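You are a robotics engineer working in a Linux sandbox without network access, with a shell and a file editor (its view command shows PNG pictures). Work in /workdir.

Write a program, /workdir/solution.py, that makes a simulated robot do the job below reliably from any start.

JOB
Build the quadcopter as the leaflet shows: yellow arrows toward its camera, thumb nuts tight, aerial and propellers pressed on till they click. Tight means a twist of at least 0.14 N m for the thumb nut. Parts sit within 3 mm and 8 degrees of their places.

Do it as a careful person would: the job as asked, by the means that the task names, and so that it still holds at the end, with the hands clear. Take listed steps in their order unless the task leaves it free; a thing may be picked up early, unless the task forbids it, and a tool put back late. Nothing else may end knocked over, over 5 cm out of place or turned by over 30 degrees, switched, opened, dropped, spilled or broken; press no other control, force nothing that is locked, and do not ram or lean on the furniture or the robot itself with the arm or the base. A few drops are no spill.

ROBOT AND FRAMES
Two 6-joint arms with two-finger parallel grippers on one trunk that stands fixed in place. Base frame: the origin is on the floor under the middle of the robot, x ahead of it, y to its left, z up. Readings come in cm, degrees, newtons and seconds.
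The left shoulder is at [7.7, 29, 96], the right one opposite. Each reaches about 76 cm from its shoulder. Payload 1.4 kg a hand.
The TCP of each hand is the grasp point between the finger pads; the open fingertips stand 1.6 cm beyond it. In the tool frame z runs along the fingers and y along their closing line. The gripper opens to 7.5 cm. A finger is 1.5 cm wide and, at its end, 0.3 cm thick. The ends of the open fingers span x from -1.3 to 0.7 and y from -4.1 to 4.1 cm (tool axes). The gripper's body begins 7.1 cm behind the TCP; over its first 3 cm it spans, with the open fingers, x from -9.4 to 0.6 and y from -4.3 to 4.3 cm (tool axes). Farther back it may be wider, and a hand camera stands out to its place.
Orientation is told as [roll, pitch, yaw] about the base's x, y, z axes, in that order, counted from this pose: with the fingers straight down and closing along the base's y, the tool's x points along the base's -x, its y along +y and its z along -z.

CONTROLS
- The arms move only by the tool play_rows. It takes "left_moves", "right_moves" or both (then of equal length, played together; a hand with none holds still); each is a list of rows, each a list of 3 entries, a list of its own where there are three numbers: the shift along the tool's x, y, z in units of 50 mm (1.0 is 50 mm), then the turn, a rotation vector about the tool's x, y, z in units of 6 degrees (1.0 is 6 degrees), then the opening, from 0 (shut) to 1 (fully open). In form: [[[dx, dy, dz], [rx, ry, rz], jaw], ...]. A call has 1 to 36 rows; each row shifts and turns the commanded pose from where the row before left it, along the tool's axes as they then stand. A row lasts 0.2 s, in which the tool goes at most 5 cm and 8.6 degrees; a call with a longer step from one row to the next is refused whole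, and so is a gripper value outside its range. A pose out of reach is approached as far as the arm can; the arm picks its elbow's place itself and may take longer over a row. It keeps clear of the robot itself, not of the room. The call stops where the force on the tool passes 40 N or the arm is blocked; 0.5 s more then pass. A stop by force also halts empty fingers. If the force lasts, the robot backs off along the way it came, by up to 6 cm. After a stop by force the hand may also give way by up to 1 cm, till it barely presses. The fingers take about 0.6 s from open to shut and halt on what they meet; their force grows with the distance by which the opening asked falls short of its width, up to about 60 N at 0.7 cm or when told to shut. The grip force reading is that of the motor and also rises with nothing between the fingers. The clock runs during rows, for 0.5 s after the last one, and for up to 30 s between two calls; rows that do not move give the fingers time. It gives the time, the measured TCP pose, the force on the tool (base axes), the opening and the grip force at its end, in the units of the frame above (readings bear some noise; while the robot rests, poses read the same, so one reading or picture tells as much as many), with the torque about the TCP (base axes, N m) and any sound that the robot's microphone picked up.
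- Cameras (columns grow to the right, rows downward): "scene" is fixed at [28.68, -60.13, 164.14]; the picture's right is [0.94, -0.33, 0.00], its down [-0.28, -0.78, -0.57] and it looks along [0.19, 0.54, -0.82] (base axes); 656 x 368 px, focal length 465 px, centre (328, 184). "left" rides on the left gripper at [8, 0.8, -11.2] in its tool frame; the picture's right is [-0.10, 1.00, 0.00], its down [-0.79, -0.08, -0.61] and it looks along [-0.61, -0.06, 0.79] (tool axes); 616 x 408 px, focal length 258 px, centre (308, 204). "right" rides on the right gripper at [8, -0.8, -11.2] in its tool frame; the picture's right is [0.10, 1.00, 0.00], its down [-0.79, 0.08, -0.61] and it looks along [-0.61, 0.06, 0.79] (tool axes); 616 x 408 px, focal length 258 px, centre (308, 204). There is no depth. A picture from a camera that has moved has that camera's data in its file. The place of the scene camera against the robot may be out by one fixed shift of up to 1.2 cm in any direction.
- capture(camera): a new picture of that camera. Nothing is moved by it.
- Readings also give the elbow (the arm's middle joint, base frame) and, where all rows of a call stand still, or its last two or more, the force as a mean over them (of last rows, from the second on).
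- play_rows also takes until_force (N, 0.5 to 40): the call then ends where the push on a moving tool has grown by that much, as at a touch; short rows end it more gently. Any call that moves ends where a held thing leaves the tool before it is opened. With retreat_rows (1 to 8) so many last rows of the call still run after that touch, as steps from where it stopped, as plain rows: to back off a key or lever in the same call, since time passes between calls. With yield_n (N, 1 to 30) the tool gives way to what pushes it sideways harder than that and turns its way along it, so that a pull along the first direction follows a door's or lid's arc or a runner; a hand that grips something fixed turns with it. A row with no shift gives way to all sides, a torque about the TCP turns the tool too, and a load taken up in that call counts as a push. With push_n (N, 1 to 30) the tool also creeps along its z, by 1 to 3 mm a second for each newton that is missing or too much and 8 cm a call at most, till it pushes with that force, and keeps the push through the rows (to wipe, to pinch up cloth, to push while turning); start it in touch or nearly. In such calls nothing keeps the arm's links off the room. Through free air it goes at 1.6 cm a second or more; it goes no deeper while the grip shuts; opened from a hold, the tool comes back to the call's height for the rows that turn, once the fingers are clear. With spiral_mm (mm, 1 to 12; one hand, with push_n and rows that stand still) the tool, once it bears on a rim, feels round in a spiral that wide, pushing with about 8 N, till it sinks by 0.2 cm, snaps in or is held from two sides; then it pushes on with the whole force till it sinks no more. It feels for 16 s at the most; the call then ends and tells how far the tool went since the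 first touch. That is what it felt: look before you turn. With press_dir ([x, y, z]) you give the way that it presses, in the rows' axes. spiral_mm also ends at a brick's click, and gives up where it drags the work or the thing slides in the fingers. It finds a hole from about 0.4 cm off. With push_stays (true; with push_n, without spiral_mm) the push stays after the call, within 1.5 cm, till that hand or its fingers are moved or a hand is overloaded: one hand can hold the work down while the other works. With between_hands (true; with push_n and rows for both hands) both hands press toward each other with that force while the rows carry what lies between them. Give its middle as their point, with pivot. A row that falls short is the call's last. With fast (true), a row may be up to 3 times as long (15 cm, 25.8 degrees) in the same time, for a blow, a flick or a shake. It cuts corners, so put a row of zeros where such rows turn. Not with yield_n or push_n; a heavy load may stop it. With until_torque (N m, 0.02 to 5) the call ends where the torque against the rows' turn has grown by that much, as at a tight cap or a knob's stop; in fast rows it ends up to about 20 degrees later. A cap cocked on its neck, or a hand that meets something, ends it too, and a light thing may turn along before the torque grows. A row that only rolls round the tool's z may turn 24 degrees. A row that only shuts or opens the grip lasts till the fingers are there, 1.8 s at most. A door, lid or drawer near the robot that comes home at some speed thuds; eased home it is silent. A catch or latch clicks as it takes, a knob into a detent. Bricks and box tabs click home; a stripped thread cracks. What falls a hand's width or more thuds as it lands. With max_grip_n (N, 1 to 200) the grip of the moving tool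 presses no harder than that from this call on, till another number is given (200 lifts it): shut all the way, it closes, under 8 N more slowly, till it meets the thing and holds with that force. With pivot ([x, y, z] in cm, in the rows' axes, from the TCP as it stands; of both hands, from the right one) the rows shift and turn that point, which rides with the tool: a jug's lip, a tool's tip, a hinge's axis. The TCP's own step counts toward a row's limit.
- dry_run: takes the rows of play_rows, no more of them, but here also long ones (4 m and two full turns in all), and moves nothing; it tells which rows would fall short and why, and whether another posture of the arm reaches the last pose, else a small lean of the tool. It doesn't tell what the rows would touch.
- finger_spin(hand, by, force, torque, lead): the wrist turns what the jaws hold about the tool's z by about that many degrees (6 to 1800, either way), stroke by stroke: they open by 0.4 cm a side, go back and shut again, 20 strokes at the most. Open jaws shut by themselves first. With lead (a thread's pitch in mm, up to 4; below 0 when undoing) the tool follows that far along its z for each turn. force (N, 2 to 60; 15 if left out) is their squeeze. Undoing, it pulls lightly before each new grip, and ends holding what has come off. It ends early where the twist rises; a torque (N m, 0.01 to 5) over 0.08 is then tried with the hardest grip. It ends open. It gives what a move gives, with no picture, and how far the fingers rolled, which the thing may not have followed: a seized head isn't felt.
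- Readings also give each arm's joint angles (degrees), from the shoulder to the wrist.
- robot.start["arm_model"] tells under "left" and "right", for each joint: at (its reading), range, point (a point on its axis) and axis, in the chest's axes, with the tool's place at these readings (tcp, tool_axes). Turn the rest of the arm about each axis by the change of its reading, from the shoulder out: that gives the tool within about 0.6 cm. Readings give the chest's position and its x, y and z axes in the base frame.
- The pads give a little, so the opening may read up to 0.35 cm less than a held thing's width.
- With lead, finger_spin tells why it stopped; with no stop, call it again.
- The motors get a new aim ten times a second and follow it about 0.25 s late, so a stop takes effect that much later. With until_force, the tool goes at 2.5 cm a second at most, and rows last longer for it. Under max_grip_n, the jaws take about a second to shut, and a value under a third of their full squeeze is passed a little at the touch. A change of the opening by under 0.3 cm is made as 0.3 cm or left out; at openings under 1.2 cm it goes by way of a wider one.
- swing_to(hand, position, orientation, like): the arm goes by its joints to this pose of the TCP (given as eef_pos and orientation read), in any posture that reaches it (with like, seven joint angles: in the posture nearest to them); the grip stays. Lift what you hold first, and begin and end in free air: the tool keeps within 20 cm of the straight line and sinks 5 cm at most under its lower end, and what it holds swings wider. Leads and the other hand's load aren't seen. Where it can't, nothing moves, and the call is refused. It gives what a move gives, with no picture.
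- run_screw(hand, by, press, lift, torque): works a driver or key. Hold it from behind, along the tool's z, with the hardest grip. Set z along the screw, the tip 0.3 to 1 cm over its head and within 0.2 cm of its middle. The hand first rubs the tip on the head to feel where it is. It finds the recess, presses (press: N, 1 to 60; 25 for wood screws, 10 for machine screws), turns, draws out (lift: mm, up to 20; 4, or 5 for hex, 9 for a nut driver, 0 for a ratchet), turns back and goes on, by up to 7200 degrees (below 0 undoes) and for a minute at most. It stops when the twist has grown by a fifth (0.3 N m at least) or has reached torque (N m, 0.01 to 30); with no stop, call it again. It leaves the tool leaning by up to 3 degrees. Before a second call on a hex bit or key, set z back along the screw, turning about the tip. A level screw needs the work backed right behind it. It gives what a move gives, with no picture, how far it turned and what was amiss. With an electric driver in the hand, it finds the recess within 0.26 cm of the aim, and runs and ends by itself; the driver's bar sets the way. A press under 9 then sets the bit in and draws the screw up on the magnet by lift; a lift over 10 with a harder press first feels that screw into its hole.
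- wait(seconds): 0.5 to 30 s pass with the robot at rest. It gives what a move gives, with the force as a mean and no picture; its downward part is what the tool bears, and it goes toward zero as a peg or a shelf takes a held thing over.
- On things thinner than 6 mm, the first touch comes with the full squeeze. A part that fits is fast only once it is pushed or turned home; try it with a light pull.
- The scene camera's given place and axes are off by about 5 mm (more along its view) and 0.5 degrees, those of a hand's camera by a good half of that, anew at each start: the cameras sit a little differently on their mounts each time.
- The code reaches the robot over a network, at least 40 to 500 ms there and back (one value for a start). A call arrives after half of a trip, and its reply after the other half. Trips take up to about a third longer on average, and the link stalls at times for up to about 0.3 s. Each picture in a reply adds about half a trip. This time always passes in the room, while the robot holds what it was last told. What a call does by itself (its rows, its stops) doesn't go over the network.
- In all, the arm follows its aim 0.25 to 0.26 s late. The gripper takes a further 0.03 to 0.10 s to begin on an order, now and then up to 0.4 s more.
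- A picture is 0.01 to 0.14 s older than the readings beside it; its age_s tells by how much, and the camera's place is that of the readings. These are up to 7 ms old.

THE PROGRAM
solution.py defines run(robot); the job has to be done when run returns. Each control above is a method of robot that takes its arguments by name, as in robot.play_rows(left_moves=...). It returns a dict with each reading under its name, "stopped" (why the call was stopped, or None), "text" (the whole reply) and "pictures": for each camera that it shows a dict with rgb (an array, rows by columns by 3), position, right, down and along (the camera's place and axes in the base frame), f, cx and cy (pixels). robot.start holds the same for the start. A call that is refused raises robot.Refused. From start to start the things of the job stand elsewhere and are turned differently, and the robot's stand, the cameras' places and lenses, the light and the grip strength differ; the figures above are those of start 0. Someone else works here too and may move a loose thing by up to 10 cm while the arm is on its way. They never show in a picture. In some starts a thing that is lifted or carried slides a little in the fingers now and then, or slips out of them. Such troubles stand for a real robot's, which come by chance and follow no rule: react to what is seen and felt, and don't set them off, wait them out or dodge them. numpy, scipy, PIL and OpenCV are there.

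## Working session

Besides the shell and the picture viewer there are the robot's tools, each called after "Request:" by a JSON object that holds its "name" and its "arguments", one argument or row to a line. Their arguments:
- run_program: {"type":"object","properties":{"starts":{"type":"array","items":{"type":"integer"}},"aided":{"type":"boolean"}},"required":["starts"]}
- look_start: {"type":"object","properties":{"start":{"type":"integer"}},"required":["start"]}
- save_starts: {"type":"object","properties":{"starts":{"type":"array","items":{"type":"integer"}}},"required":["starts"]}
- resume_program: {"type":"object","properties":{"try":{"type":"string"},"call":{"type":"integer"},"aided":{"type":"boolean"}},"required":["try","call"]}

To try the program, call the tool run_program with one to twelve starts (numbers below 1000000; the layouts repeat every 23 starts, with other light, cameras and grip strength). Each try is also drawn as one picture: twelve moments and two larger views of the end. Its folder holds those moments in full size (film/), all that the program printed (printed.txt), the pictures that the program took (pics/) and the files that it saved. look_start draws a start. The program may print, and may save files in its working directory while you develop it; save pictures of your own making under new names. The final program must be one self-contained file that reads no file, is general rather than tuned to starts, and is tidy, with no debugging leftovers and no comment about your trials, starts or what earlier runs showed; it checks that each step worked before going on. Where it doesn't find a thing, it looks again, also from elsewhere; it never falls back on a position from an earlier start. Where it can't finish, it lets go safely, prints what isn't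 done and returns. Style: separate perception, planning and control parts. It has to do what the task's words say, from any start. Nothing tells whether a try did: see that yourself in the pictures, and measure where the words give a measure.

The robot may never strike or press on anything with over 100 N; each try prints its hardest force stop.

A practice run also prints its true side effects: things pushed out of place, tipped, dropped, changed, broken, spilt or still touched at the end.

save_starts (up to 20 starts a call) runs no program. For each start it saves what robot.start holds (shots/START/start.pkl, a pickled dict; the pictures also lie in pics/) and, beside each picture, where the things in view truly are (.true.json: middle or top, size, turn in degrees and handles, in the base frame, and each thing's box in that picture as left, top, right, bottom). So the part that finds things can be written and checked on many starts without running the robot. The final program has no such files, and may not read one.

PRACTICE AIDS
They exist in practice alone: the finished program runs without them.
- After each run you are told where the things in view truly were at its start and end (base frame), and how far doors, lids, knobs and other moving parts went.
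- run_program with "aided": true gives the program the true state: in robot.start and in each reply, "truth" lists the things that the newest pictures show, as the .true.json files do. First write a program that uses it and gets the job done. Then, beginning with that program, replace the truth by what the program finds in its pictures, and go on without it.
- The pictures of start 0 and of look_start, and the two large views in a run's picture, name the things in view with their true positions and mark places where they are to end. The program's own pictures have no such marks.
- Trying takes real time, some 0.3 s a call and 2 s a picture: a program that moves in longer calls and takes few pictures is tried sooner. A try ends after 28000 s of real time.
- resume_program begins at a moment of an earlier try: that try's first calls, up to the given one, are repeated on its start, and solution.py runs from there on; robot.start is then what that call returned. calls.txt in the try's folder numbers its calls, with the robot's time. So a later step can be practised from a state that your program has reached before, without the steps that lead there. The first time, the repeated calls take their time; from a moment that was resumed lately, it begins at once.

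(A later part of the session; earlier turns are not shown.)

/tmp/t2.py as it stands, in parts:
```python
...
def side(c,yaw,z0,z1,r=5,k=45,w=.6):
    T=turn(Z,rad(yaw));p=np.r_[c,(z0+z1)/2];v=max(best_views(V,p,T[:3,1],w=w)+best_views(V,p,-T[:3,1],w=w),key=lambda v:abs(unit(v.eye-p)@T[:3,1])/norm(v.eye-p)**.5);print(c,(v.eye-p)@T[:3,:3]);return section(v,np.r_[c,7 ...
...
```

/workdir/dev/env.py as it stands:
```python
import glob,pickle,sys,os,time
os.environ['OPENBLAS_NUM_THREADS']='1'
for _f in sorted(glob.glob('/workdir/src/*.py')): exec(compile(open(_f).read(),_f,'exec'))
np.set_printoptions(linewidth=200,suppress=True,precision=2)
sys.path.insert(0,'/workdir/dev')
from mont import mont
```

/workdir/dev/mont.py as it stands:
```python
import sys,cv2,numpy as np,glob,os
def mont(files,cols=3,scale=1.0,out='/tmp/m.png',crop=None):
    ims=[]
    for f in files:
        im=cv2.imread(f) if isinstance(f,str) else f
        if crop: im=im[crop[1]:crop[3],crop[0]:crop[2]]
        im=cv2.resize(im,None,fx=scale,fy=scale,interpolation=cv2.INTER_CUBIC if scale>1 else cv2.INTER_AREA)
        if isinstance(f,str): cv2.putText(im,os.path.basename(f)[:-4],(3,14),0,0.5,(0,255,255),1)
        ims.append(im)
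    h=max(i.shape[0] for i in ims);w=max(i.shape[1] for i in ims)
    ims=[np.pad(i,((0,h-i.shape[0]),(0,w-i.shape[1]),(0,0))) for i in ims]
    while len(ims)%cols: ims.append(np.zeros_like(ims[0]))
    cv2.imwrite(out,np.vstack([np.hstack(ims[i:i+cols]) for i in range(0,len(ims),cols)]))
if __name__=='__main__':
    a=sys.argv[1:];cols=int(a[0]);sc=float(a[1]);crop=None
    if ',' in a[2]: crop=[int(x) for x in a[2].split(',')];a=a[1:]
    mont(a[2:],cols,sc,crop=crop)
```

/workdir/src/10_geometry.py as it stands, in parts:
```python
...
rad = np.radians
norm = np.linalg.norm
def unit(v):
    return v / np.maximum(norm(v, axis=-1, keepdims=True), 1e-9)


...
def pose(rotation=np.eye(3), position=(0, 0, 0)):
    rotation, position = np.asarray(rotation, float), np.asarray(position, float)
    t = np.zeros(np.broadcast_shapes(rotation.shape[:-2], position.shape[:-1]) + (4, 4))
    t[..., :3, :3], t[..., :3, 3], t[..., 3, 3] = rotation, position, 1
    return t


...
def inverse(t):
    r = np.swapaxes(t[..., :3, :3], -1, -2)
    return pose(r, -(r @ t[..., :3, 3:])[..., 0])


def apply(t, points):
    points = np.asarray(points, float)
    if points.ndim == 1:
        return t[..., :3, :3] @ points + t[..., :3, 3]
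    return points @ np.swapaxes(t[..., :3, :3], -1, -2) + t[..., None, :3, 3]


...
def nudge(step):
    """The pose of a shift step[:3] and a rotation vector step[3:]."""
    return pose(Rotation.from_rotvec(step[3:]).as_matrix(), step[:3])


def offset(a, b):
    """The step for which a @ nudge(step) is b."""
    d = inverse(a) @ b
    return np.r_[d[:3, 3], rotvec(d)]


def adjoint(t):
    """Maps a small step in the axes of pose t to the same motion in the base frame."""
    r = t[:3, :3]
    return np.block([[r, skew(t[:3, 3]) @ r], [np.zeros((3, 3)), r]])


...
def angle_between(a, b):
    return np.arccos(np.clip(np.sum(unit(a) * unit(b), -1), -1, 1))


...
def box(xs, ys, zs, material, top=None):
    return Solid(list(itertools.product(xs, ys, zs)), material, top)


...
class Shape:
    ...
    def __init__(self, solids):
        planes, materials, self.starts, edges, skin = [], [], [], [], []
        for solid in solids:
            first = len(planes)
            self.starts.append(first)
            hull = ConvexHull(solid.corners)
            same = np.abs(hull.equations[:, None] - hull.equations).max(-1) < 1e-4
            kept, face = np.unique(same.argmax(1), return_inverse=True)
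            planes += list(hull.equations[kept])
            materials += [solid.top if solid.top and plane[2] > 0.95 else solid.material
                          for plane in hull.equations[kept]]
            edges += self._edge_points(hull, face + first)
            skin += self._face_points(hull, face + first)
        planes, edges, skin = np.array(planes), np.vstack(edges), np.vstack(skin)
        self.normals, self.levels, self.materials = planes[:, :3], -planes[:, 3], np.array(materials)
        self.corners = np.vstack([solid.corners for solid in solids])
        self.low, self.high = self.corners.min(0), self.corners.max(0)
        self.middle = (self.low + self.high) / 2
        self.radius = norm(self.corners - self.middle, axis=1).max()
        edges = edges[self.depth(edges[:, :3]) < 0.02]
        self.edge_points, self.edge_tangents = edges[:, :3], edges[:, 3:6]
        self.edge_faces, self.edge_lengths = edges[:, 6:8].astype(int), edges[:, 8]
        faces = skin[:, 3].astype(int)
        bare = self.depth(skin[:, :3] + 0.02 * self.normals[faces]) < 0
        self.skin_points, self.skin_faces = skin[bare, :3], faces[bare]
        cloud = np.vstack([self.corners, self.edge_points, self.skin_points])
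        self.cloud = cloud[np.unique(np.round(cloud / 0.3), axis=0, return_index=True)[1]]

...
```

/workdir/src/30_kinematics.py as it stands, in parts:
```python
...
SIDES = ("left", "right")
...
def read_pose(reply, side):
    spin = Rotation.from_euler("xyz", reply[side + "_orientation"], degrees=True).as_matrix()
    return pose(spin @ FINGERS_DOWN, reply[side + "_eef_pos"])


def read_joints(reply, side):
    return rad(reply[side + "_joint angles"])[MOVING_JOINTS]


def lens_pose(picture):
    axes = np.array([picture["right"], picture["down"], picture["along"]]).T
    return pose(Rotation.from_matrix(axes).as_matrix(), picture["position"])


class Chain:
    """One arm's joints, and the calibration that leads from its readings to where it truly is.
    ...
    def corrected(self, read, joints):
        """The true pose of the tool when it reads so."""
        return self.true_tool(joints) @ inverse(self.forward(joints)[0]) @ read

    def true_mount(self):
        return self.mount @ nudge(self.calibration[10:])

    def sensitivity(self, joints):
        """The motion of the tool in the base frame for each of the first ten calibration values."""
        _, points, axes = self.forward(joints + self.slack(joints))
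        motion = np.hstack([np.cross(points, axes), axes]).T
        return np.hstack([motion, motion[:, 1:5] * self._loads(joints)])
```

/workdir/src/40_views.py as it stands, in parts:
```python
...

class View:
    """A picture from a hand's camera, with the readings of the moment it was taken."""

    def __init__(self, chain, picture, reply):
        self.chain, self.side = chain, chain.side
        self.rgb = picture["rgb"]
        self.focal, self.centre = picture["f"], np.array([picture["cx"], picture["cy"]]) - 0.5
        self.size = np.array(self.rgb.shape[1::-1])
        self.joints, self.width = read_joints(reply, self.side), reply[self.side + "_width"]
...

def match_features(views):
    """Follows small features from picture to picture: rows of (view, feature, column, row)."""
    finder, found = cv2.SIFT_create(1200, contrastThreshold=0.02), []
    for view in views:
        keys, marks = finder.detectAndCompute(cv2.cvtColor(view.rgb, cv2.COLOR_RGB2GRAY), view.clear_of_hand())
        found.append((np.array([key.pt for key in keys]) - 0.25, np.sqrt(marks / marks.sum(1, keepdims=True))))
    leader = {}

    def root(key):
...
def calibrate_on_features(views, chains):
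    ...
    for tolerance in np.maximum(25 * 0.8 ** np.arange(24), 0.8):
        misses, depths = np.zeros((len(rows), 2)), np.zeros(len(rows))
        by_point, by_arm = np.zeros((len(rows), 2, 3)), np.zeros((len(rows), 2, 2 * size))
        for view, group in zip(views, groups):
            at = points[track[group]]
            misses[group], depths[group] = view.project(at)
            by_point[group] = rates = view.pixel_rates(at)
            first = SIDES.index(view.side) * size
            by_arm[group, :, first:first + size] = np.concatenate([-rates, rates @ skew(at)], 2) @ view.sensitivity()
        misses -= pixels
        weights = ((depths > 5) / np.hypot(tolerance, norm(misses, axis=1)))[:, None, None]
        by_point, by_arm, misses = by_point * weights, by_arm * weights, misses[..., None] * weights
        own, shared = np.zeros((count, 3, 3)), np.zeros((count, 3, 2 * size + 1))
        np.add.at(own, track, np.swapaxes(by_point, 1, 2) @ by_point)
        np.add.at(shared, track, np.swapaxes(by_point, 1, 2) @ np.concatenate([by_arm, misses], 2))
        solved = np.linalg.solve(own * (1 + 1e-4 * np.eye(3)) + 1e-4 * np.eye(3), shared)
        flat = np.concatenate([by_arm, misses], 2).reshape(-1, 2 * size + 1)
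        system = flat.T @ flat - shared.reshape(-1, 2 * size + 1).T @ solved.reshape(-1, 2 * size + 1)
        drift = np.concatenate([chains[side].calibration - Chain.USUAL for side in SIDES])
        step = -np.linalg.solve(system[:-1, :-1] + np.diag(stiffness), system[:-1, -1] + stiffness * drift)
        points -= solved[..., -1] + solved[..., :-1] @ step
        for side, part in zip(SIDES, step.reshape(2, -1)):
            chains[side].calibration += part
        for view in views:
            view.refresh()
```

View /tmp/m.png

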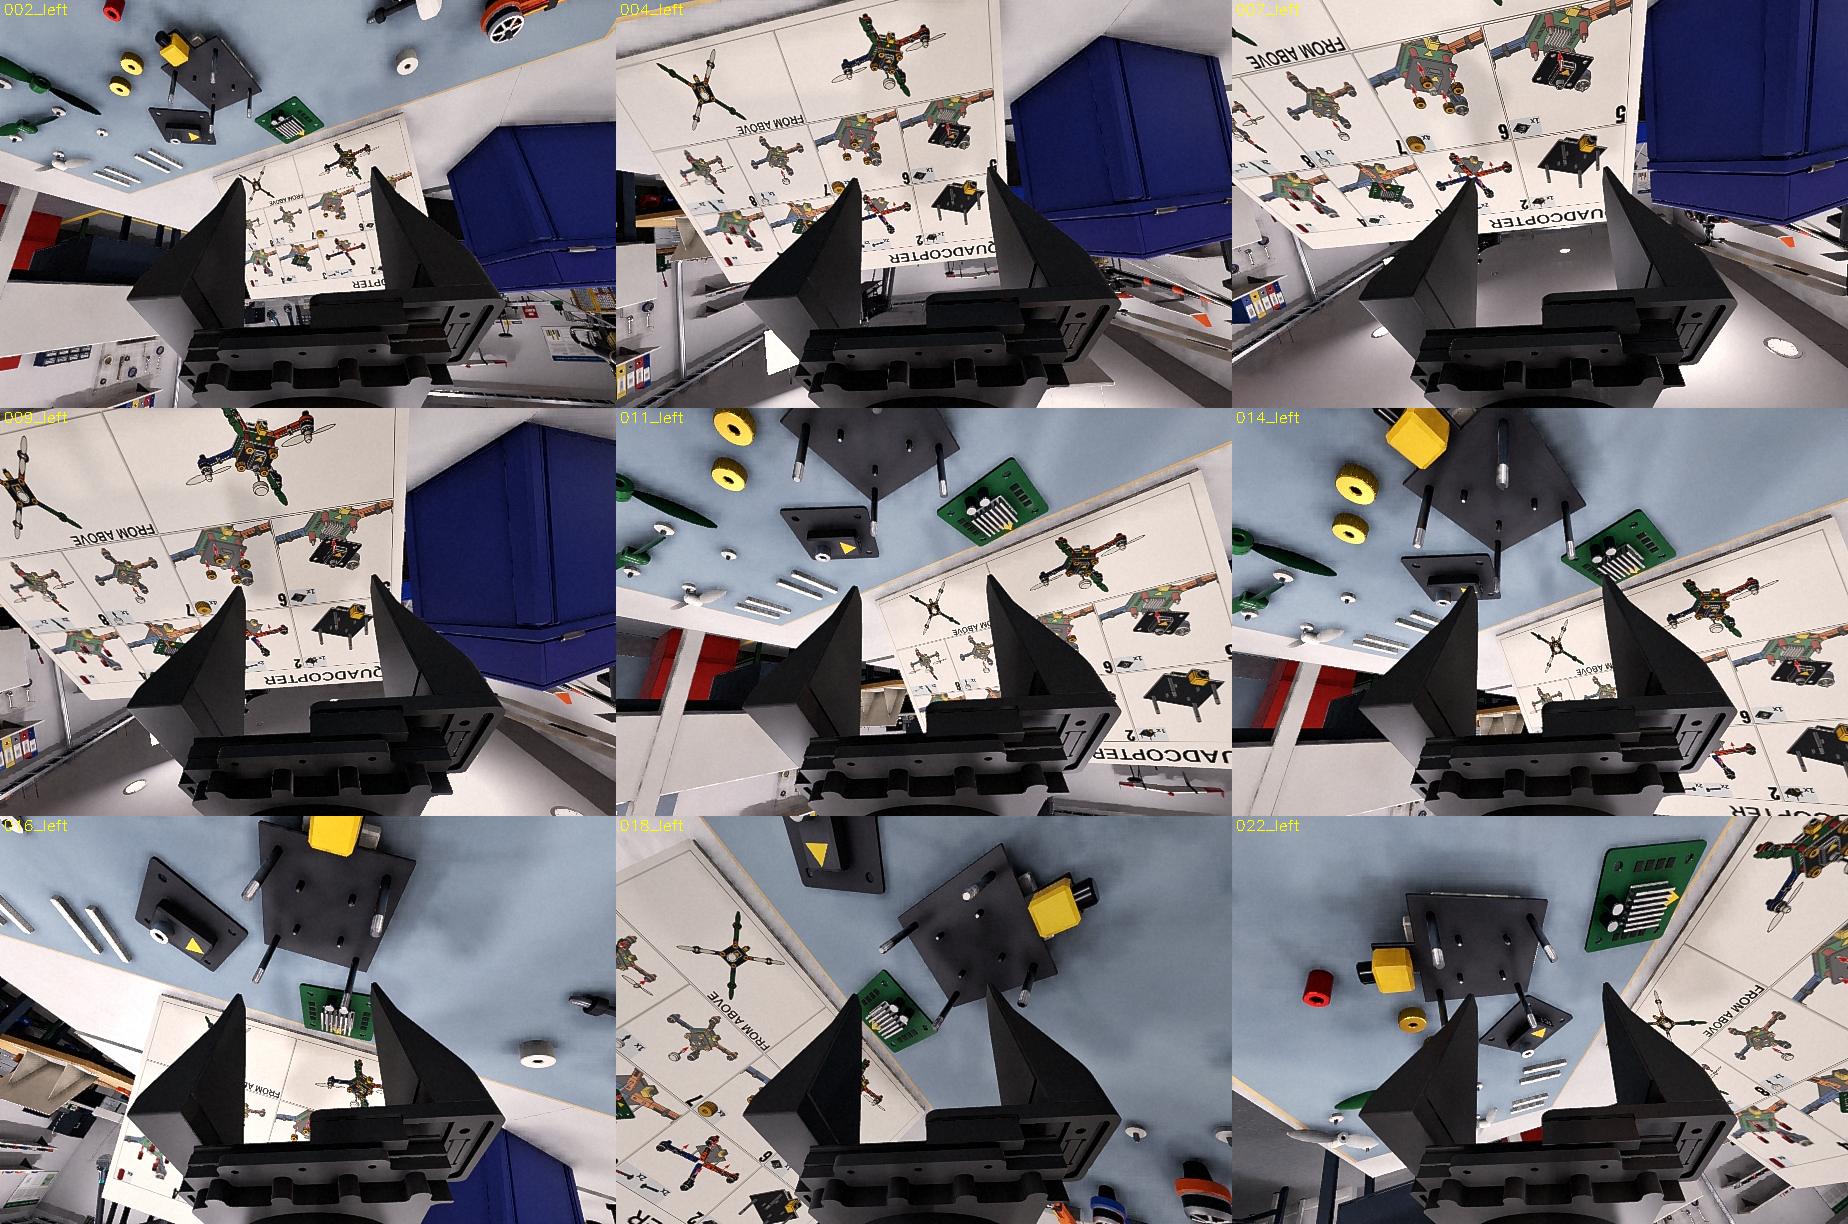

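```bash
cd /workdir; python dev/mont.py 3 1 $(ls runs/005_start3/pics/*_left.png | sed -n '4p;10p;16p') $(ls runs/005_start9/pics/*_left.png | sed -n '5p;12p;20p') $(ls runs/005_start9/pics/*_right.png | sed -n '3p;8p') $(ls runs/005_start3/pics/*_right.png | sed -n '14p')
```

```text
(no output)
```

View /tmp/m.png

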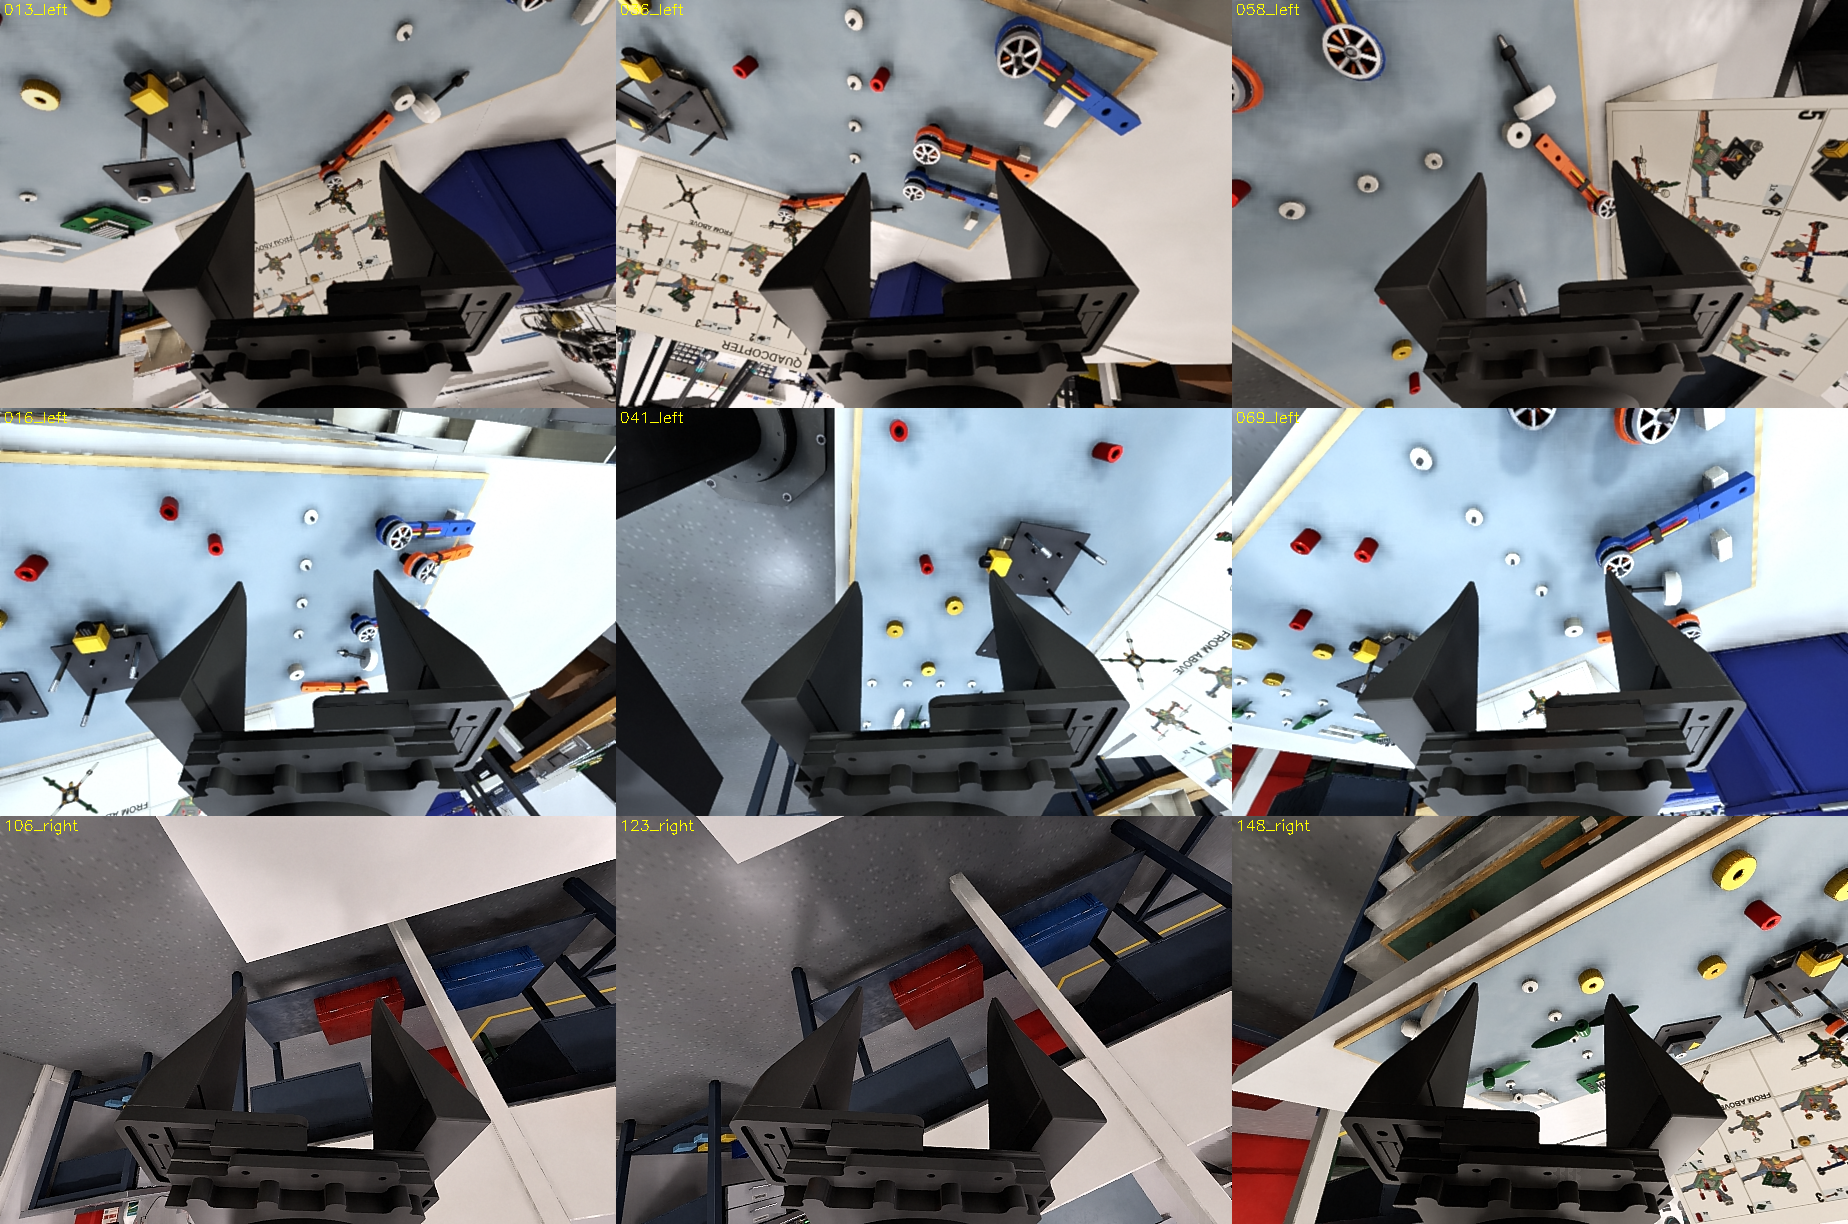

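```bash
cd /workdir; ls runs/007_start2/pics/*.png; python dev/mont.py 3 1 $(ls runs/007_start2/pics/*_right.png | grep -v 000_) $(ls runs/007_start2/pics/*_left.png | sed -n '3p')
```

```text
runs/007_start2/pics/000_left.png
runs/007_start2/pics/000_right.png
runs/007_start2/pics/000_scene.png
runs/007_start2/pics/003_left.png
runs/007_start2/pics/006_right.png
runs/007_start2/pics/008_left.png
runs/007_start2/pics/010_right.png
runs/007_start2/pics/013_left.png
runs/007_start2/pics/015_right.png
runs/007_start2/pics/017_right.png
runs/007_start2/pics/020_left.png
runs/007_start2/pics/022_right.png
runs/007_start2/pics/024_right.png
runs/007_start2/pics/027_left.png
runs/007_start2/pics/029_right.png
runs/007_start2/pics/032_left.png
runs/007_start2/pics/034_right.png
```

View /tmp/m.png

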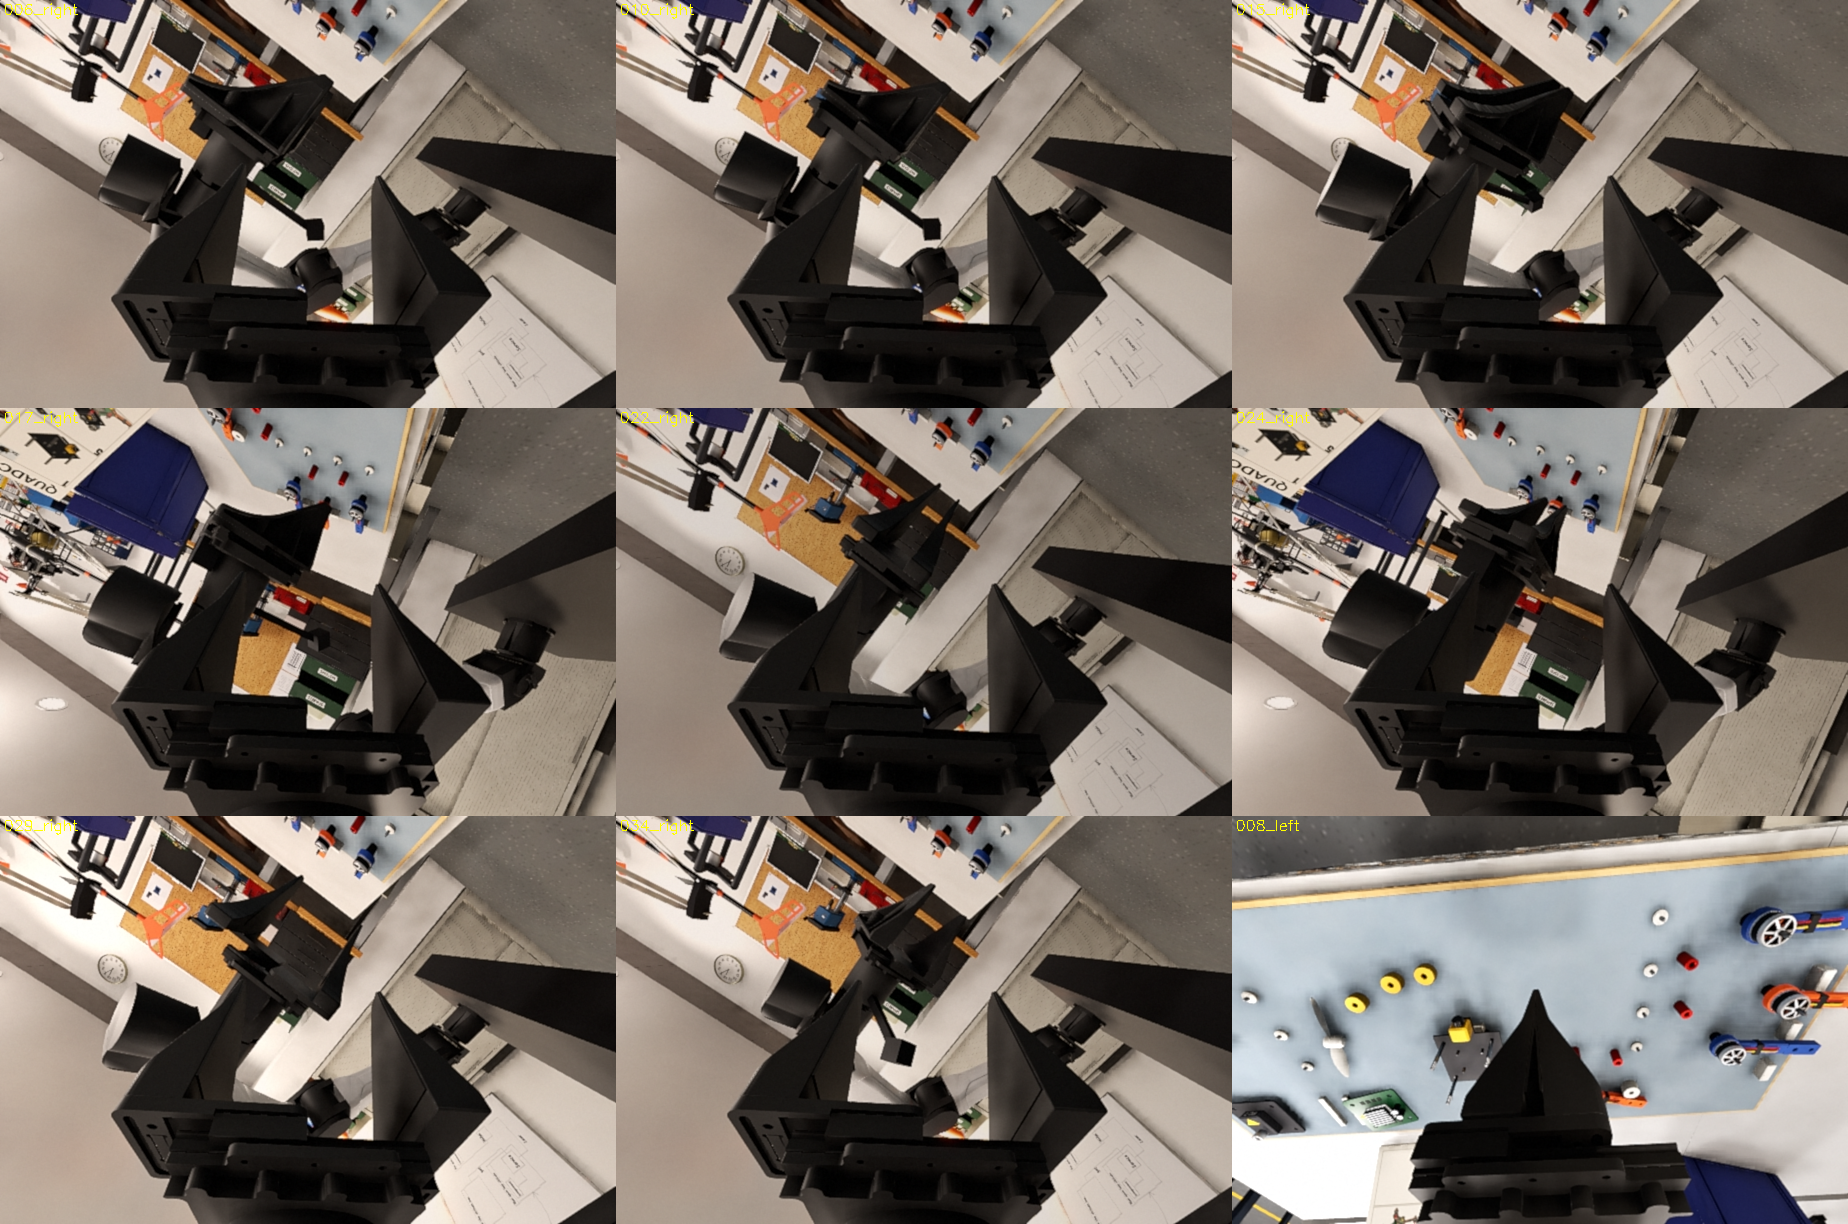

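```bash
cd /workdir; python - <<'E'
import re
s=open('src/30_kinematics.py').read()
s+='''

class Stance:
    """One arm at rest: its readings, and where its tool and its lens truly are.

    The fix is the small step in the tool's axes that pictures have shown beyond the calibration.
    """

    def __init__(self, chain, read, joints, width):
        self.chain, self.side, self.read, self.joints, self.width = chain, chain.side, read, joints, width
        self.fix = np.eye(4)
        self.refresh()

    def refresh(self):
        self.tool = self.chain.corrected(self.read, self.joints) @ self.fix
        self.lens = self.tool @ self.chain.true_mount()

    def tool_rates(self):
        """The motion of the tool in the base frame for each value of the arm's calibration."""
        return np.hstack([self.chain.sensitivity(self.joints), np.zeros((6, 6))])

    def lens_rates(self):
        return np.hstack([self.chain.sensitivity(self.joints), adjoint(self.lens)])
'''
open('src/30_kinematics.py','w').write(s)
s=open('src/40_views.py').read()
i=s.index('class View');j=s.index('def match_features')
new='''# The colour of each material relative to the mat's, as red, green and blue.
COLOURS = {"mat": (1, 1, 1), "white": (1.3, 1.17, 1.08), "dark": (0.28, 0.25, 0.25), "red": (0.9, 0.12, 0.12),
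           "orange": (1.3, 0.5, 0.2), "blue": (0.15, 0.32, 0.75), "green": (0.1, 0.4, 0.2),
           "yellow": (1.3, 0.95, 0.25), "mixed": (np.nan,) * 3}
MATERIALS = list(COLOURS)
PALETTE = np.array(list(COLOURS.values()))


class View:
    """A picture from a hand's camera, with the stances of both arms when it was taken."""

    def __init__(self, picture, side, stances):
        self.rgb, self.side, self.stances, self.stance = picture["rgb"], side, stances, stances[side]
        self.focal, self.centre = picture["f"], np.array([picture["cx"], picture["cy"]]) - 0.5
        self.size = np.array(self.rgb.shape[1::-1])
        self.mat_colour = np.array([160, 172, 188], np.float32)

    @property
    def eye(self):
        return self.stance.lens[:3, 3]

    def project(self, points):
        """The pixels of points and their distances along the view."""
        local = (points - self.eye) @ self.stance.lens[:3, :3]
        return self.centre + self.focal * local[..., :2] / np.maximum(local[..., 2:], 0.5), local[..., 2]

    def rays(self, pixels):
        flat = (np.asarray(pixels, float) - self.centre) / self.focal
        return unit(np.concatenate([flat, np.ones_like(flat[..., :1])], -1) @ self.stance.lens[:3, :3].T)

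    def on_level(self, pixels, height):
        rays = self.rays(pixels)
        return self.eye + rays * ((height - self.eye[2]) / np.minimum(rays[..., 2], -1e-3))[..., None]

    def covers(self, pixels, border=2):
        return np.all((pixels > border) & (pixels < self.size - 1 - border), -1)

    def pixel_rates(self, points):
        """The change of the pixels of points with their motion (n x 2 x 3)."""
        axes = self.stance.lens[:3, :3]
        local = (points - self.eye) @ axes
        depth = np.maximum(local[:, 2], 0.5)
        rates = np.zeros((len(points), 2, 3))
        rates[:, 0, 0] = rates[:, 1, 1] = 1
        rates[:, :, 2] = -local[:, :2] / depth[:, None]
        return rates @ axes.T * (self.focal / depth)[:, None, None]

    def colours(self, pixels):
        """The colours at rows of pixels, relative to the mat's."""
        found = cv2.remap(self.rgb, pixels.astype(np.float32), None, cv2.INTER_LINEAR, borderMode=cv2.BORDER_REPLICATE)
        return found / self.mat_colour

    def clear_of_hand(self):
        """A mask of the pixels that the camera's own hand can't cover."""
        mask = np.full(self.rgb.shape[:2], 255, np.uint8)
        outline = np.array([[-73, -49], [77, -49], [207, 86], [172, 204], [-158, 204], [-193, 91]]) + self.centre
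        return cv2.fillPoly(mask, [outline.astype(np.int32)], 0)


'''
s=s[:i]+new+s[j:]
s=s.replace("@ view.sensitivity()","@ view.stance.lens_rates()").replace("            view.refresh()","            view.stance.refresh()")
open('src/40_views.py','w').write(s)
s=open('src/10_geometry.py').read()
s=s.replace('''np.array(materials)
''','''np.array(materials)
''')
E
cat > src/45_fit.py <<'E'


# ======================================================================= perception: fitting shapes

class Body:
    """A shape in the scene. Its pose is in the base frame, or in the tool's if a hand carries it."""

    def __init__(self, shape, at, carrier=None):
        self.shape, self.pose, self.carrier = shape, at, carrier

    def seen_at(self, view):
        return view.stances[self.carrier].tool @ self.pose if self.carrier else self.pose


class Stage:
    """The bodies that one view may show, the hands among them, for casting its rays."""

    def __init__(self, view, bodies):
        self.view = view
        hands = [body for stance in view.stances.values() for body in hand_bodies(stance, stance is view.stance)]
        self.fingers = hands[:2] if view.side == SIDES[0] else hands[-3:-1]
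        self.bodies = list(bodies) + hands
        self.poses = np.array([body.seen_at(view) for body in self.bodies])
        towards = np.array([apply(at, body.shape.middle) for at, body in zip(self.poses, self.bodies)]) - view.eye
        self.distances, self.bearings = norm(towards, axis=1), unit(towards)
        self.radii = np.array([body.shape.radius for body in self.bodies])
        share = self.radii / self.distances
        self.cones = np.where(share < 1, np.sqrt(np.maximum(1 - share ** 2, 0)), -1)

    def cast(self, pixels, farthest=np.inf, without=None):
        """For the rays through pixels: the range, the body's number, the material and the normal met."""
        rays, count = self.view.rays(pixels), len(pixels)
        ranges, met = np.full(count, np.inf), np.full(count, -1)
        materials, normals = np.zeros(count, int), np.tile(Z, (count, 1))
        within = (rays @ self.bearings.T >= self.cones) & (self.distances - self.radii < farthest)
        for k in np.flatnonzero(within.any(0)):
            if self.bodies[k] is without:
                continue
            rows, shape, at = np.flatnonzero(within[:, k]), self.bodies[k].shape, self.poses[k]
            found, faces = shape.cast(apply(inverse(at), self.view.eye), rays[rows] @ at[:3, :3])
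            nearer = found < ranges[rows]
            rows, faces = rows[nearer], faces[nearer]
            ranges[rows], met[rows] = found[nearer], k
            materials[rows], normals[rows] = shape.materials[faces], shape.normals[faces] @ at[:3, :3].T
        return ranges, met, materials, normals


class Outline:
    """Points on the edges of a body that a view shows, and where across them the picture has an edge."""
    STEP = 0.5

    def __init__(self, stage, body, reach):
        view, shape = stage.view, body.shape
        number = stage.bodies.index(body)
        at = stage.poses[number]
        self.view, self.body = view, body
        self.offsets = np.arange(-reach, reach + 0.01, self.STEP)
        facing = (shape.normals @ apply(inverse(at), view.eye) > shape.levels)[shape.edge_faces]
        rows = np.flatnonzero((facing[:, 0] != facing[:, 1]) | (facing[:, 0] & shape.edge_creases))
        pixels, depths = view.project(apply(at, shape.edge_points[rows]))
        rows = rows[view.covers(pixels, 3) & (depths > 3)]
        self.rows = rows[:0]
        if len(rows) < 4:
            return
        points = apply(at, shape.edge_points[rows])
        along = (view.pixel_rates(points) @ (shape.edge_tangents[rows] @ at[:3, :3].T)[..., None])[..., 0]
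        covered = np.cumsum(np.minimum(norm(along, axis=1) * shape.edge_lengths[rows], 2.5))
        spacing = max(2.5, covered[-1] / 400)
        picked = np.flatnonzero(np.diff(np.floor(covered / spacing), prepend=0) > 0)
        rows, points, across = rows[picked], points[picked], unit(along[picked, ::-1] * [1, -1])
        pixels, distances = view.project(points)[0], norm(points - view.eye, axis=1)
        flanks = stage.cast(np.vstack([pixels - 0.9 * across, pixels + 0.9 * across]))
        ranges, met, materials, normals = [np.stack(np.split(values, 2)) for values in flanks]
        own = (met == number) & (np.abs(ranges - distances) < 0.15 + 0.02 * distances)
        hidden = (met != number) & (ranges < distances - 0.3)
        plain = (materials[0] == materials[1]) & (np.sum(normals[0] * normals[1], 1) > 0.8)
        shown = own.any(0) & ~hidden.any(0) & ~plain
        self.rows, self.pixels, self.across = rows[shown], pixels[shown], across[shown]
        self.materials = materials[:, shown]
        if len(self.rows):
            self._measure()

    def _measure(self):
        """Rates each offset across the edges by how well the colours there change as they should."""
        lead = round(1 / self.STEP)
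        reach = self.offsets[-1] + 1
        line = np.arange(-reach, reach + 0.01, self.STEP)
        colours = self.view.colours(self.pixels[:, None] + line[:, None] * self.across[:, None])
        change = colours[:, 2 * lead:] - colours[:, :-2 * lead]
        wanted = PALETTE[self.materials[1]] - PALETTE[self.materials[0]]
        self.clear = norm(np.nan_to_num(wanted), axis=1) > 0
        size = norm(change, axis=2)
        agreed = np.sum(change * unit(np.nan_to_num(wanted))[:, None], 2)
        strength = np.where(self.clear[:, None], np.maximum(agreed, 0) ** 3 / (size ** 2 + 1e-6), size)
        peaks = (strength[:, 1:-1] >= strength[:, :-2]) & (strength[:, 1:-1] > strength[:, 2:])
        bend = np.minimum(strength[:, :-2] - 2 * strength[:, 1:-1] + strength[:, 2:], -1e-6)
        self.places = self.offsets[1:-1] + self.STEP * np.clip((strength[:, :-2] - strength[:, 2:]) / (2 * bend), -1, 1)
        enough = np.where(self.clear, 0.1 + 0.3 * norm(np.nan_to_num(wanted), axis=1), 0.4)[:, None]
        self.ratings = peaks * strength[:, 1:-1] ** 2 / (strength[:, 1:-1] ** 2 + enough ** 2)

    def misses(self, tolerance):
        """The body's edge points, how far the picture's edges lie from them, and the trust in each."""
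        points = apply(self.body.seen_at(self.view), self.body.shape.edge_points[self.rows])
        drift = np.sum((self.view.project(points)[0] - self.pixels) * self.across, 1)
        gaps = self.places - drift[:, None]
        shares = self.ratings * np.exp(-0.5 * (gaps / tolerance) ** 2)
        total = shares.sum(1)
        return points, np.sum(shares * gaps, 1) / (total + 1e-9), total / (total + 0.15)

    def equations(self, tolerance):
        """Normal equations for a small motion of the body against the lens, in the base frame."""
        points, gaps, trust = self.misses(tolerance)
        pull = np.sum(self.view.pixel_rates(points) * self.across[..., None], 1)
        rates = np.hstack([pull, np.cross(points, pull)])
        weighted = rates.T * trust * np.where(self.clear, 1, 0.3) / max(tolerance, 0.8) ** 2
        return weighted @ rates, weighted @ gaps


class Fit:
    """Moves bodies, stances and, if asked, the calibration till edges lie on those of the pictures.

    Each free body comes with a belief: a pose, and the information on a step from it.
    """
    FIX_SPREAD = np.r_[[0.12] * 3, rad([0.25] * 3)]

    def __init__(self, views, bodies, beliefs, marks=(), chains=None):
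        self.views, self.bodies, self.beliefs, self.chains = views, bodies, beliefs, chains or {}
        self.marks = list(beliefs) + [body for body in marks if body not in beliefs]
        self.stances = list(dict.fromkeys(view.stance for view in views))
        self.slots, self.size = {}, 0
        for thing in [*beliefs, *self.stances, *self.chains.values()]:
            width = len(Chain.USUAL) if isinstance(thing, Chain) else 6
            self.slots[thing], self.size = np.arange(self.size, self.size + width), self.size + width
        self.outlines, self.information = [], None

    def run(self, *reaches):
        for reach in reaches:
            self.outlines = []
            for view in self.views:
                stage = Stage(view, self.bodies)
                marks = self.marks + (stage.fingers if self.chains else [])
                self.outlines += [Outline(stage, body, reach) for body in marks]
            self.outlines = [outline for outline in self.outlines if len(outline.rows) >= 4]
            for tolerance in np.geomspace(reach / 2, max(reach / 8, 0.7), 5):
                self._step(tolerance)
        return self

    def _links(self, outline):
        """The unknowns that move an outline's body against the lens, and their rates."""
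        view, body = outline.view, outline.body
        links = [(view.stance, -adjoint(view.stance.tool)), (body, adjoint(body.seen_at(view)))]
        if self.chains:
            links.append((view.stance.chain, -view.stance.lens_rates()))
        if body.carrier:
            carrier = view.stances[body.carrier]
            links.append((carrier, adjoint(carrier.tool)))
            if self.chains:
                links.append((carrier.chain, carrier.tool_rates()))
        rates = np.zeros((6, self.size))
        for thing, rate in links:
            if thing in self.slots:
                rates[:, self.slots[thing]] += rate
        used = np.flatnonzero(rates.any(0))
        return used, rates[:, used]

    def _priors(self):
        for body, (mean, information) in self.beliefs.items():
            yield body, information, offset(body.pose, mean)
        for stance in self.stances:
            yield stance, np.diag(self.FIX_SPREAD ** -2), offset(stance.fix, np.eye(4))
        for chain in self.chains.values():
            yield chain, np.diag(Chain.SPREAD ** -2), Chain.USUAL - chain.calibration

    def _step(self, tolerance):
        normal, right = np.zeros((self.size, self.size)), np.zeros(self.size)
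        for thing, information, way in self._priors():
            normal[np.ix_(self.slots[thing], self.slots[thing])] += information
            right[self.slots[thing]] += information @ way
        for outline in self.outlines:
            (square, pull), (used, rates) = outline.equations(tolerance), self._links(outline)
            normal[np.ix_(used, used)] += rates.T @ square @ rates
            right[used] += rates.T @ pull
        self.information = normal
        step = np.linalg.solve(normal, right)
        for body in self.beliefs:
            body.pose = body.pose @ nudge(step[self.slots[body]])
        for chain in self.chains.values():
            chain.calibration += step[self.slots[chain]]
        for stance in self.stances:
            stance.fix = stance.fix @ nudge(step[self.slots[stance]])
            stance.refresh()

    def spread(self, body):
        """The covariance of a step from the body's fitted pose."""
        return np.linalg.inv(self.information)[np.ix_(self.slots[body], self.slots[body])]
E
python - <<'E'
s=open('/workdir/src/10_geometry.py').read()
s=s.replace("materials += [solid.top if solid.top and plane[2] > 0.95 else solid.material\n","materials += [MATERIALS.index(solid.top if solid.top and plane[2] > 0.95 else solid.material)\n")
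s=s.replace("""        faces = skin[:, 3].astype(int)
""","""        a, b = self.edge_faces.T
        self.edge_creases = (np.sum(self.normals[a] * self.normals[b], 1) < 0.8) | (self.materials[a] != self.materials[b])
        faces = skin[:, 3].astype(int)
""")
open('/workdir/src/10_geometry.py','w').write(s)
s=open('/workdir/src/40_views.py').read()
i=s.index('# The colour of each');j=s.index('class View')
col=s[i:j];open('/workdir/src/40_views.py','w').write(s[:i]+s[j:])
open('/workdir/src/20_parts.py','w').write('''

# =========================================================================================== parts

'''+col.rstrip()+'\n')
E
cat > dev/data.py <<'E'
def mkstance(chain,d,pic=None):
    k=chain.side
    return Stance(chain,lens_pose(pic)@inverse(chain.mount) if pic is not None else read_pose(d,k),read_joints(d,k),d[k+'_width'])
def mkview(ch,side,pic,d,other=None):
    st={k:mkstance(ch[k],d if k==side or other is None else other,pic if k==side else None) for k in SIDES if k==side or other is not None or k+'_eef_pos' in d}
    v=View(pic,side,st);set_mat(v);return v
def set_mat(v):
    g=np.stack(np.meshgrid(np.arange(38,70,1.),np.arange(-35,38,1.),[75.]),-1).reshape(-1,3)
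    uv,z=v.project(g);ok=v.covers(uv)&(z>1);uv=uv[ok].astype(int);uv=uv[v.clear_of_hand()[uv[:,1],uv[:,0]]>0]
    if len(uv)>50: v.mat_colour=np.median(v.rgb[uv[:,1],uv[:,0]],0).astype(np.float32)
def load_views(s,extra=True):
    st,out=pickle.load(open(f'/workdir/runs/005_start{s}/cal.pkl','rb'))
    ch={k:Chain(st,k) for k in SIDES};cal=pickle.load(open(f'/workdir/runs/005_start{s}/calib.pkl','rb'))
    for k in SIDES: ch[k].calibration=cal[k]
    V=[mkview(ch,o['side'],o['pic'],o['d']) for o in out]
    if s==0 and extra:
        last=None
        for d in pickle.load(open('/workdir/runs/004_start0/log.pkl','rb'))[2:]:
            if 'clock' in d: last=d
            else:
                for k,p in d['pictures'].items(): V.append(mkview(ch,k,p,last))
        for o in pickle.load(open('/workdir/runs/006_start0/x.pkl','rb'))[1]: V.append(mkview(ch,o['side'],o['pic'],o['d']))
    return st,ch,V
def section(view,o,a,b,ra,rb,k=50,gamma=0.7):
    """warp picture on the plane o+s*a+t*b"""
    s=np.arange(ra[0],ra[1],1/k);t=np.arange(rb[1],rb[0],-1/k)
    P=np.asarray(o)+s[None,:,None]*a+t[:,None,None]*b;uv,_=view.project(P)
    im=cv2.remap(view.rgb[...,::-1].copy(),uv[...,0].astype(np.float32),uv[...,1].astype(np.float32),cv2.INTER_CUBIC)
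    im=(255*(im/255.)**gamma).astype(np.uint8)
    for x in range(math.ceil(ra[0]),math.ceil(ra[1])):
        for y in range(math.ceil(rb[0]),math.ceil(rb[1])):
            cv2.drawMarker(im,(int((x-ra[0])*k),int((rb[1]-y)*k)),(255,0,255) if x and y else (0,255,0),cv2.MARKER_CROSS,5)
    return im
def best_views(V,p,d,n=1,w=1.0):
    sc=[]
    for i,v in enumerate(V):
        uv,z=v.project(np.asarray(p,float));r=v.eye-p
        ok=v.covers(uv,35) and z>0 and (uv[1]<125 or abs(uv[0]-308)>200 or (abs(uv[0]-308)>130 and uv[1]<170))
        sc.append(-1e9 if not ok else -np.log(z)-w*2*angle_between(r,d))
    return [V[i] for i in np.argsort(sc)[::-1][:n]]
def overlay(view,bodies,show,size=460,gamma=0.75,pad=1.05,draw=True,box=None):
    """zoomed crop round show[0] with the outlines of show"""
    stage=Stage(view,bodies);show=[b for b in show] or stage.fingers
    uv,_=view.project(apply(show[0].seen_at(view),show[0].shape.corners))
    c=(uv.min(0)+uv.max(0))/2;h=min(np.ptp(uv,axis=0).max()/2*pad+3,300)
    if box is not None: c,h=np.array(box[:2],float),box[2]
    k=size/2/h;M=np.array([[k,0,size/2-k*c[0]],[0,k,size/2-k*c[1]]])
    im=cv2.warpAffine(view.rgb[...,::-1].copy(),M,(size,size),flags=cv2.INTER_CUBIC);im=(255*(im/255.)**gamma).astype(np.uint8)
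    for b in show if draw else []:
        o=Outline(stage,b,2)
        if not len(o.rows): continue
        _,g,t=o.misses(0.8)
        for p,n,tt in zip(o.pixels@M[:,:2].T+M[:,2],o.across,t):
            d=np.array([-n[1],n[0]])*min(k*.5,3);cv2.line(im,tuple(((p-d)*16).astype(int)),tuple(((p+d)*16).astype(int)),(0,255,0) if tt>.4 else (255,0,255),1,cv2.LINE_AA,4)
    return im
E
cat > /tmp/a.py <<'E'
exec(open('/workdir/dev/env.py').read());exec(open('/workdir/dev/data.py').read())
st,ch,V=load_views(0)
print(len(V),[ (v.side[0],round(v.stance.width,1)) for v in V if v.stance.width<7.3], V[0].stances.keys())
import json
for s in (0,3,9):
    T={}
    for f in glob.glob(f'/workdir/shots/{s}/pics/*.true.json'):
        for t in json.load(open(f))['things']: T[tuple(t['centre'])]=t
    for t in T.values(): print(s,t['name'],t['centre'],t['yaw'],t['tilt'])
E
python /tmp/a.py
```

```text
87 [('l', 0.0), ('l', 2.2), ('l', 4.5), ('l', 0.0), ('l', 0.0)] dict_keys(['left', 'right'])
0 motor arm [48.0, 33.5, 77.0] -91.0 9
0 motor arm [62.0, 37.3, 77.7] -90.0 0
0 motor arm [39.0, 37.4, 77.0] -64.0 9
0 motor arm [54.9, 39.8, 77.7] -78.0 0
0 power board [68.4, 5.5, 75.8] 100.0 0
0 spacer [36.3, 25.7, 76.1] 101.0 0
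0 spacer [41.9, 6.9, 76.1] 84.0 0
0 spacer [43.7, 16.2, 76.1] 64.0 0
0 spacer [45.4, -0.4, 76.1] -176.0 0
0 controller deck [61.5, -9.7, 76.4] 146.0 0
0 thumb nut [37.4, 5.8, 75.6] 120.0 0
0 thumb nut [50.1, -5.2, 75.6] 96.0 0
0 thumb nut [51.5, -9.6, 75.6] -127.0 0
0 thumb nut [43.9, -35.8, 75.6] 36.0 0
0 satellite aerial [57.2, 23.5, 76.2] 139.0 74
0 propeller [37.7, -27.3, 75.8] -61.0 93
3 motor arm [48.0, 27.3, 77.7] -90.0 0
3 motor arm [70.1, 6.5, 77.0] -60.0 9
3 motor arm [38.3, 30.9, 77.7] -104.0 0
3 motor arm [55.0, 27.3, 77.7] -90.0 0
3 power board [66.0, -31.5, 76.6] -90.0 0
3 spacer [36.4, 13.6, 76.1] -150.0 0
3 spacer [47.2, 2.7, 76.1] 82.0 0
3 spacer [42.9, -12.9, 76.1] 142.0 0
3 spacer [43.8, 16.2, 76.1] -76.0 0
3 controller deck [61.9, -19.2, 76.4] 156.0 0
3 thumb nut [38.0, -15.2, 75.6] -30.0 0
3 thumb nut [47.7, -16.0, 75.6] 44.0 0
3 thumb nut [44.3, -6.6, 75.6] -101.0 0
3 thumb nut [42.1, -26.6, 75.6] -54.0 0
3 satellite aerial [66.0, 18.3, 76.2] 160.0 74
3 propeller [37.6, -42.9, 75.8] -72.0 93
9 motor arm [45.5, 42.6, 76.7] -89.0 12
9 motor arm [70.8, 31.4, 77.0] 80.0 9
9 motor arm [41.0, 37.3, 77.7] -90.0 0
9 motor arm [55.0, 37.3, 77.7] -90.0 0
9 power board [75.4, -32.4, 75.6] -129.0 8
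9 spacer [38.8, 10.9, 76.1] 125.0 0
9 spacer [56.7, 12.9, 76.1] -60.0 0
9 spacer [42.1, 14.0, 76.1] 90.0 0
9 spacer [43.3, 0.1, 76.1] 116.0 0
9 controller deck [58.9, -11.1, 76.4] -10.0 0
9 thumb nut [47.5, -17.5, 75.6] 114.0 0
9 thumb nut [48.1, -5.3, 75.6] -19.0 0
9 thumb nut [35.8, -17.9, 75.6] 71.0 0
9 thumb nut [41.4, -9.8, 75.6] -138.0 0
9 satellite aerial [63.1, 33.8, 76.2] -50.0 74
9 propeller [36.9, -31.5, 75.8] 110.0 90
```

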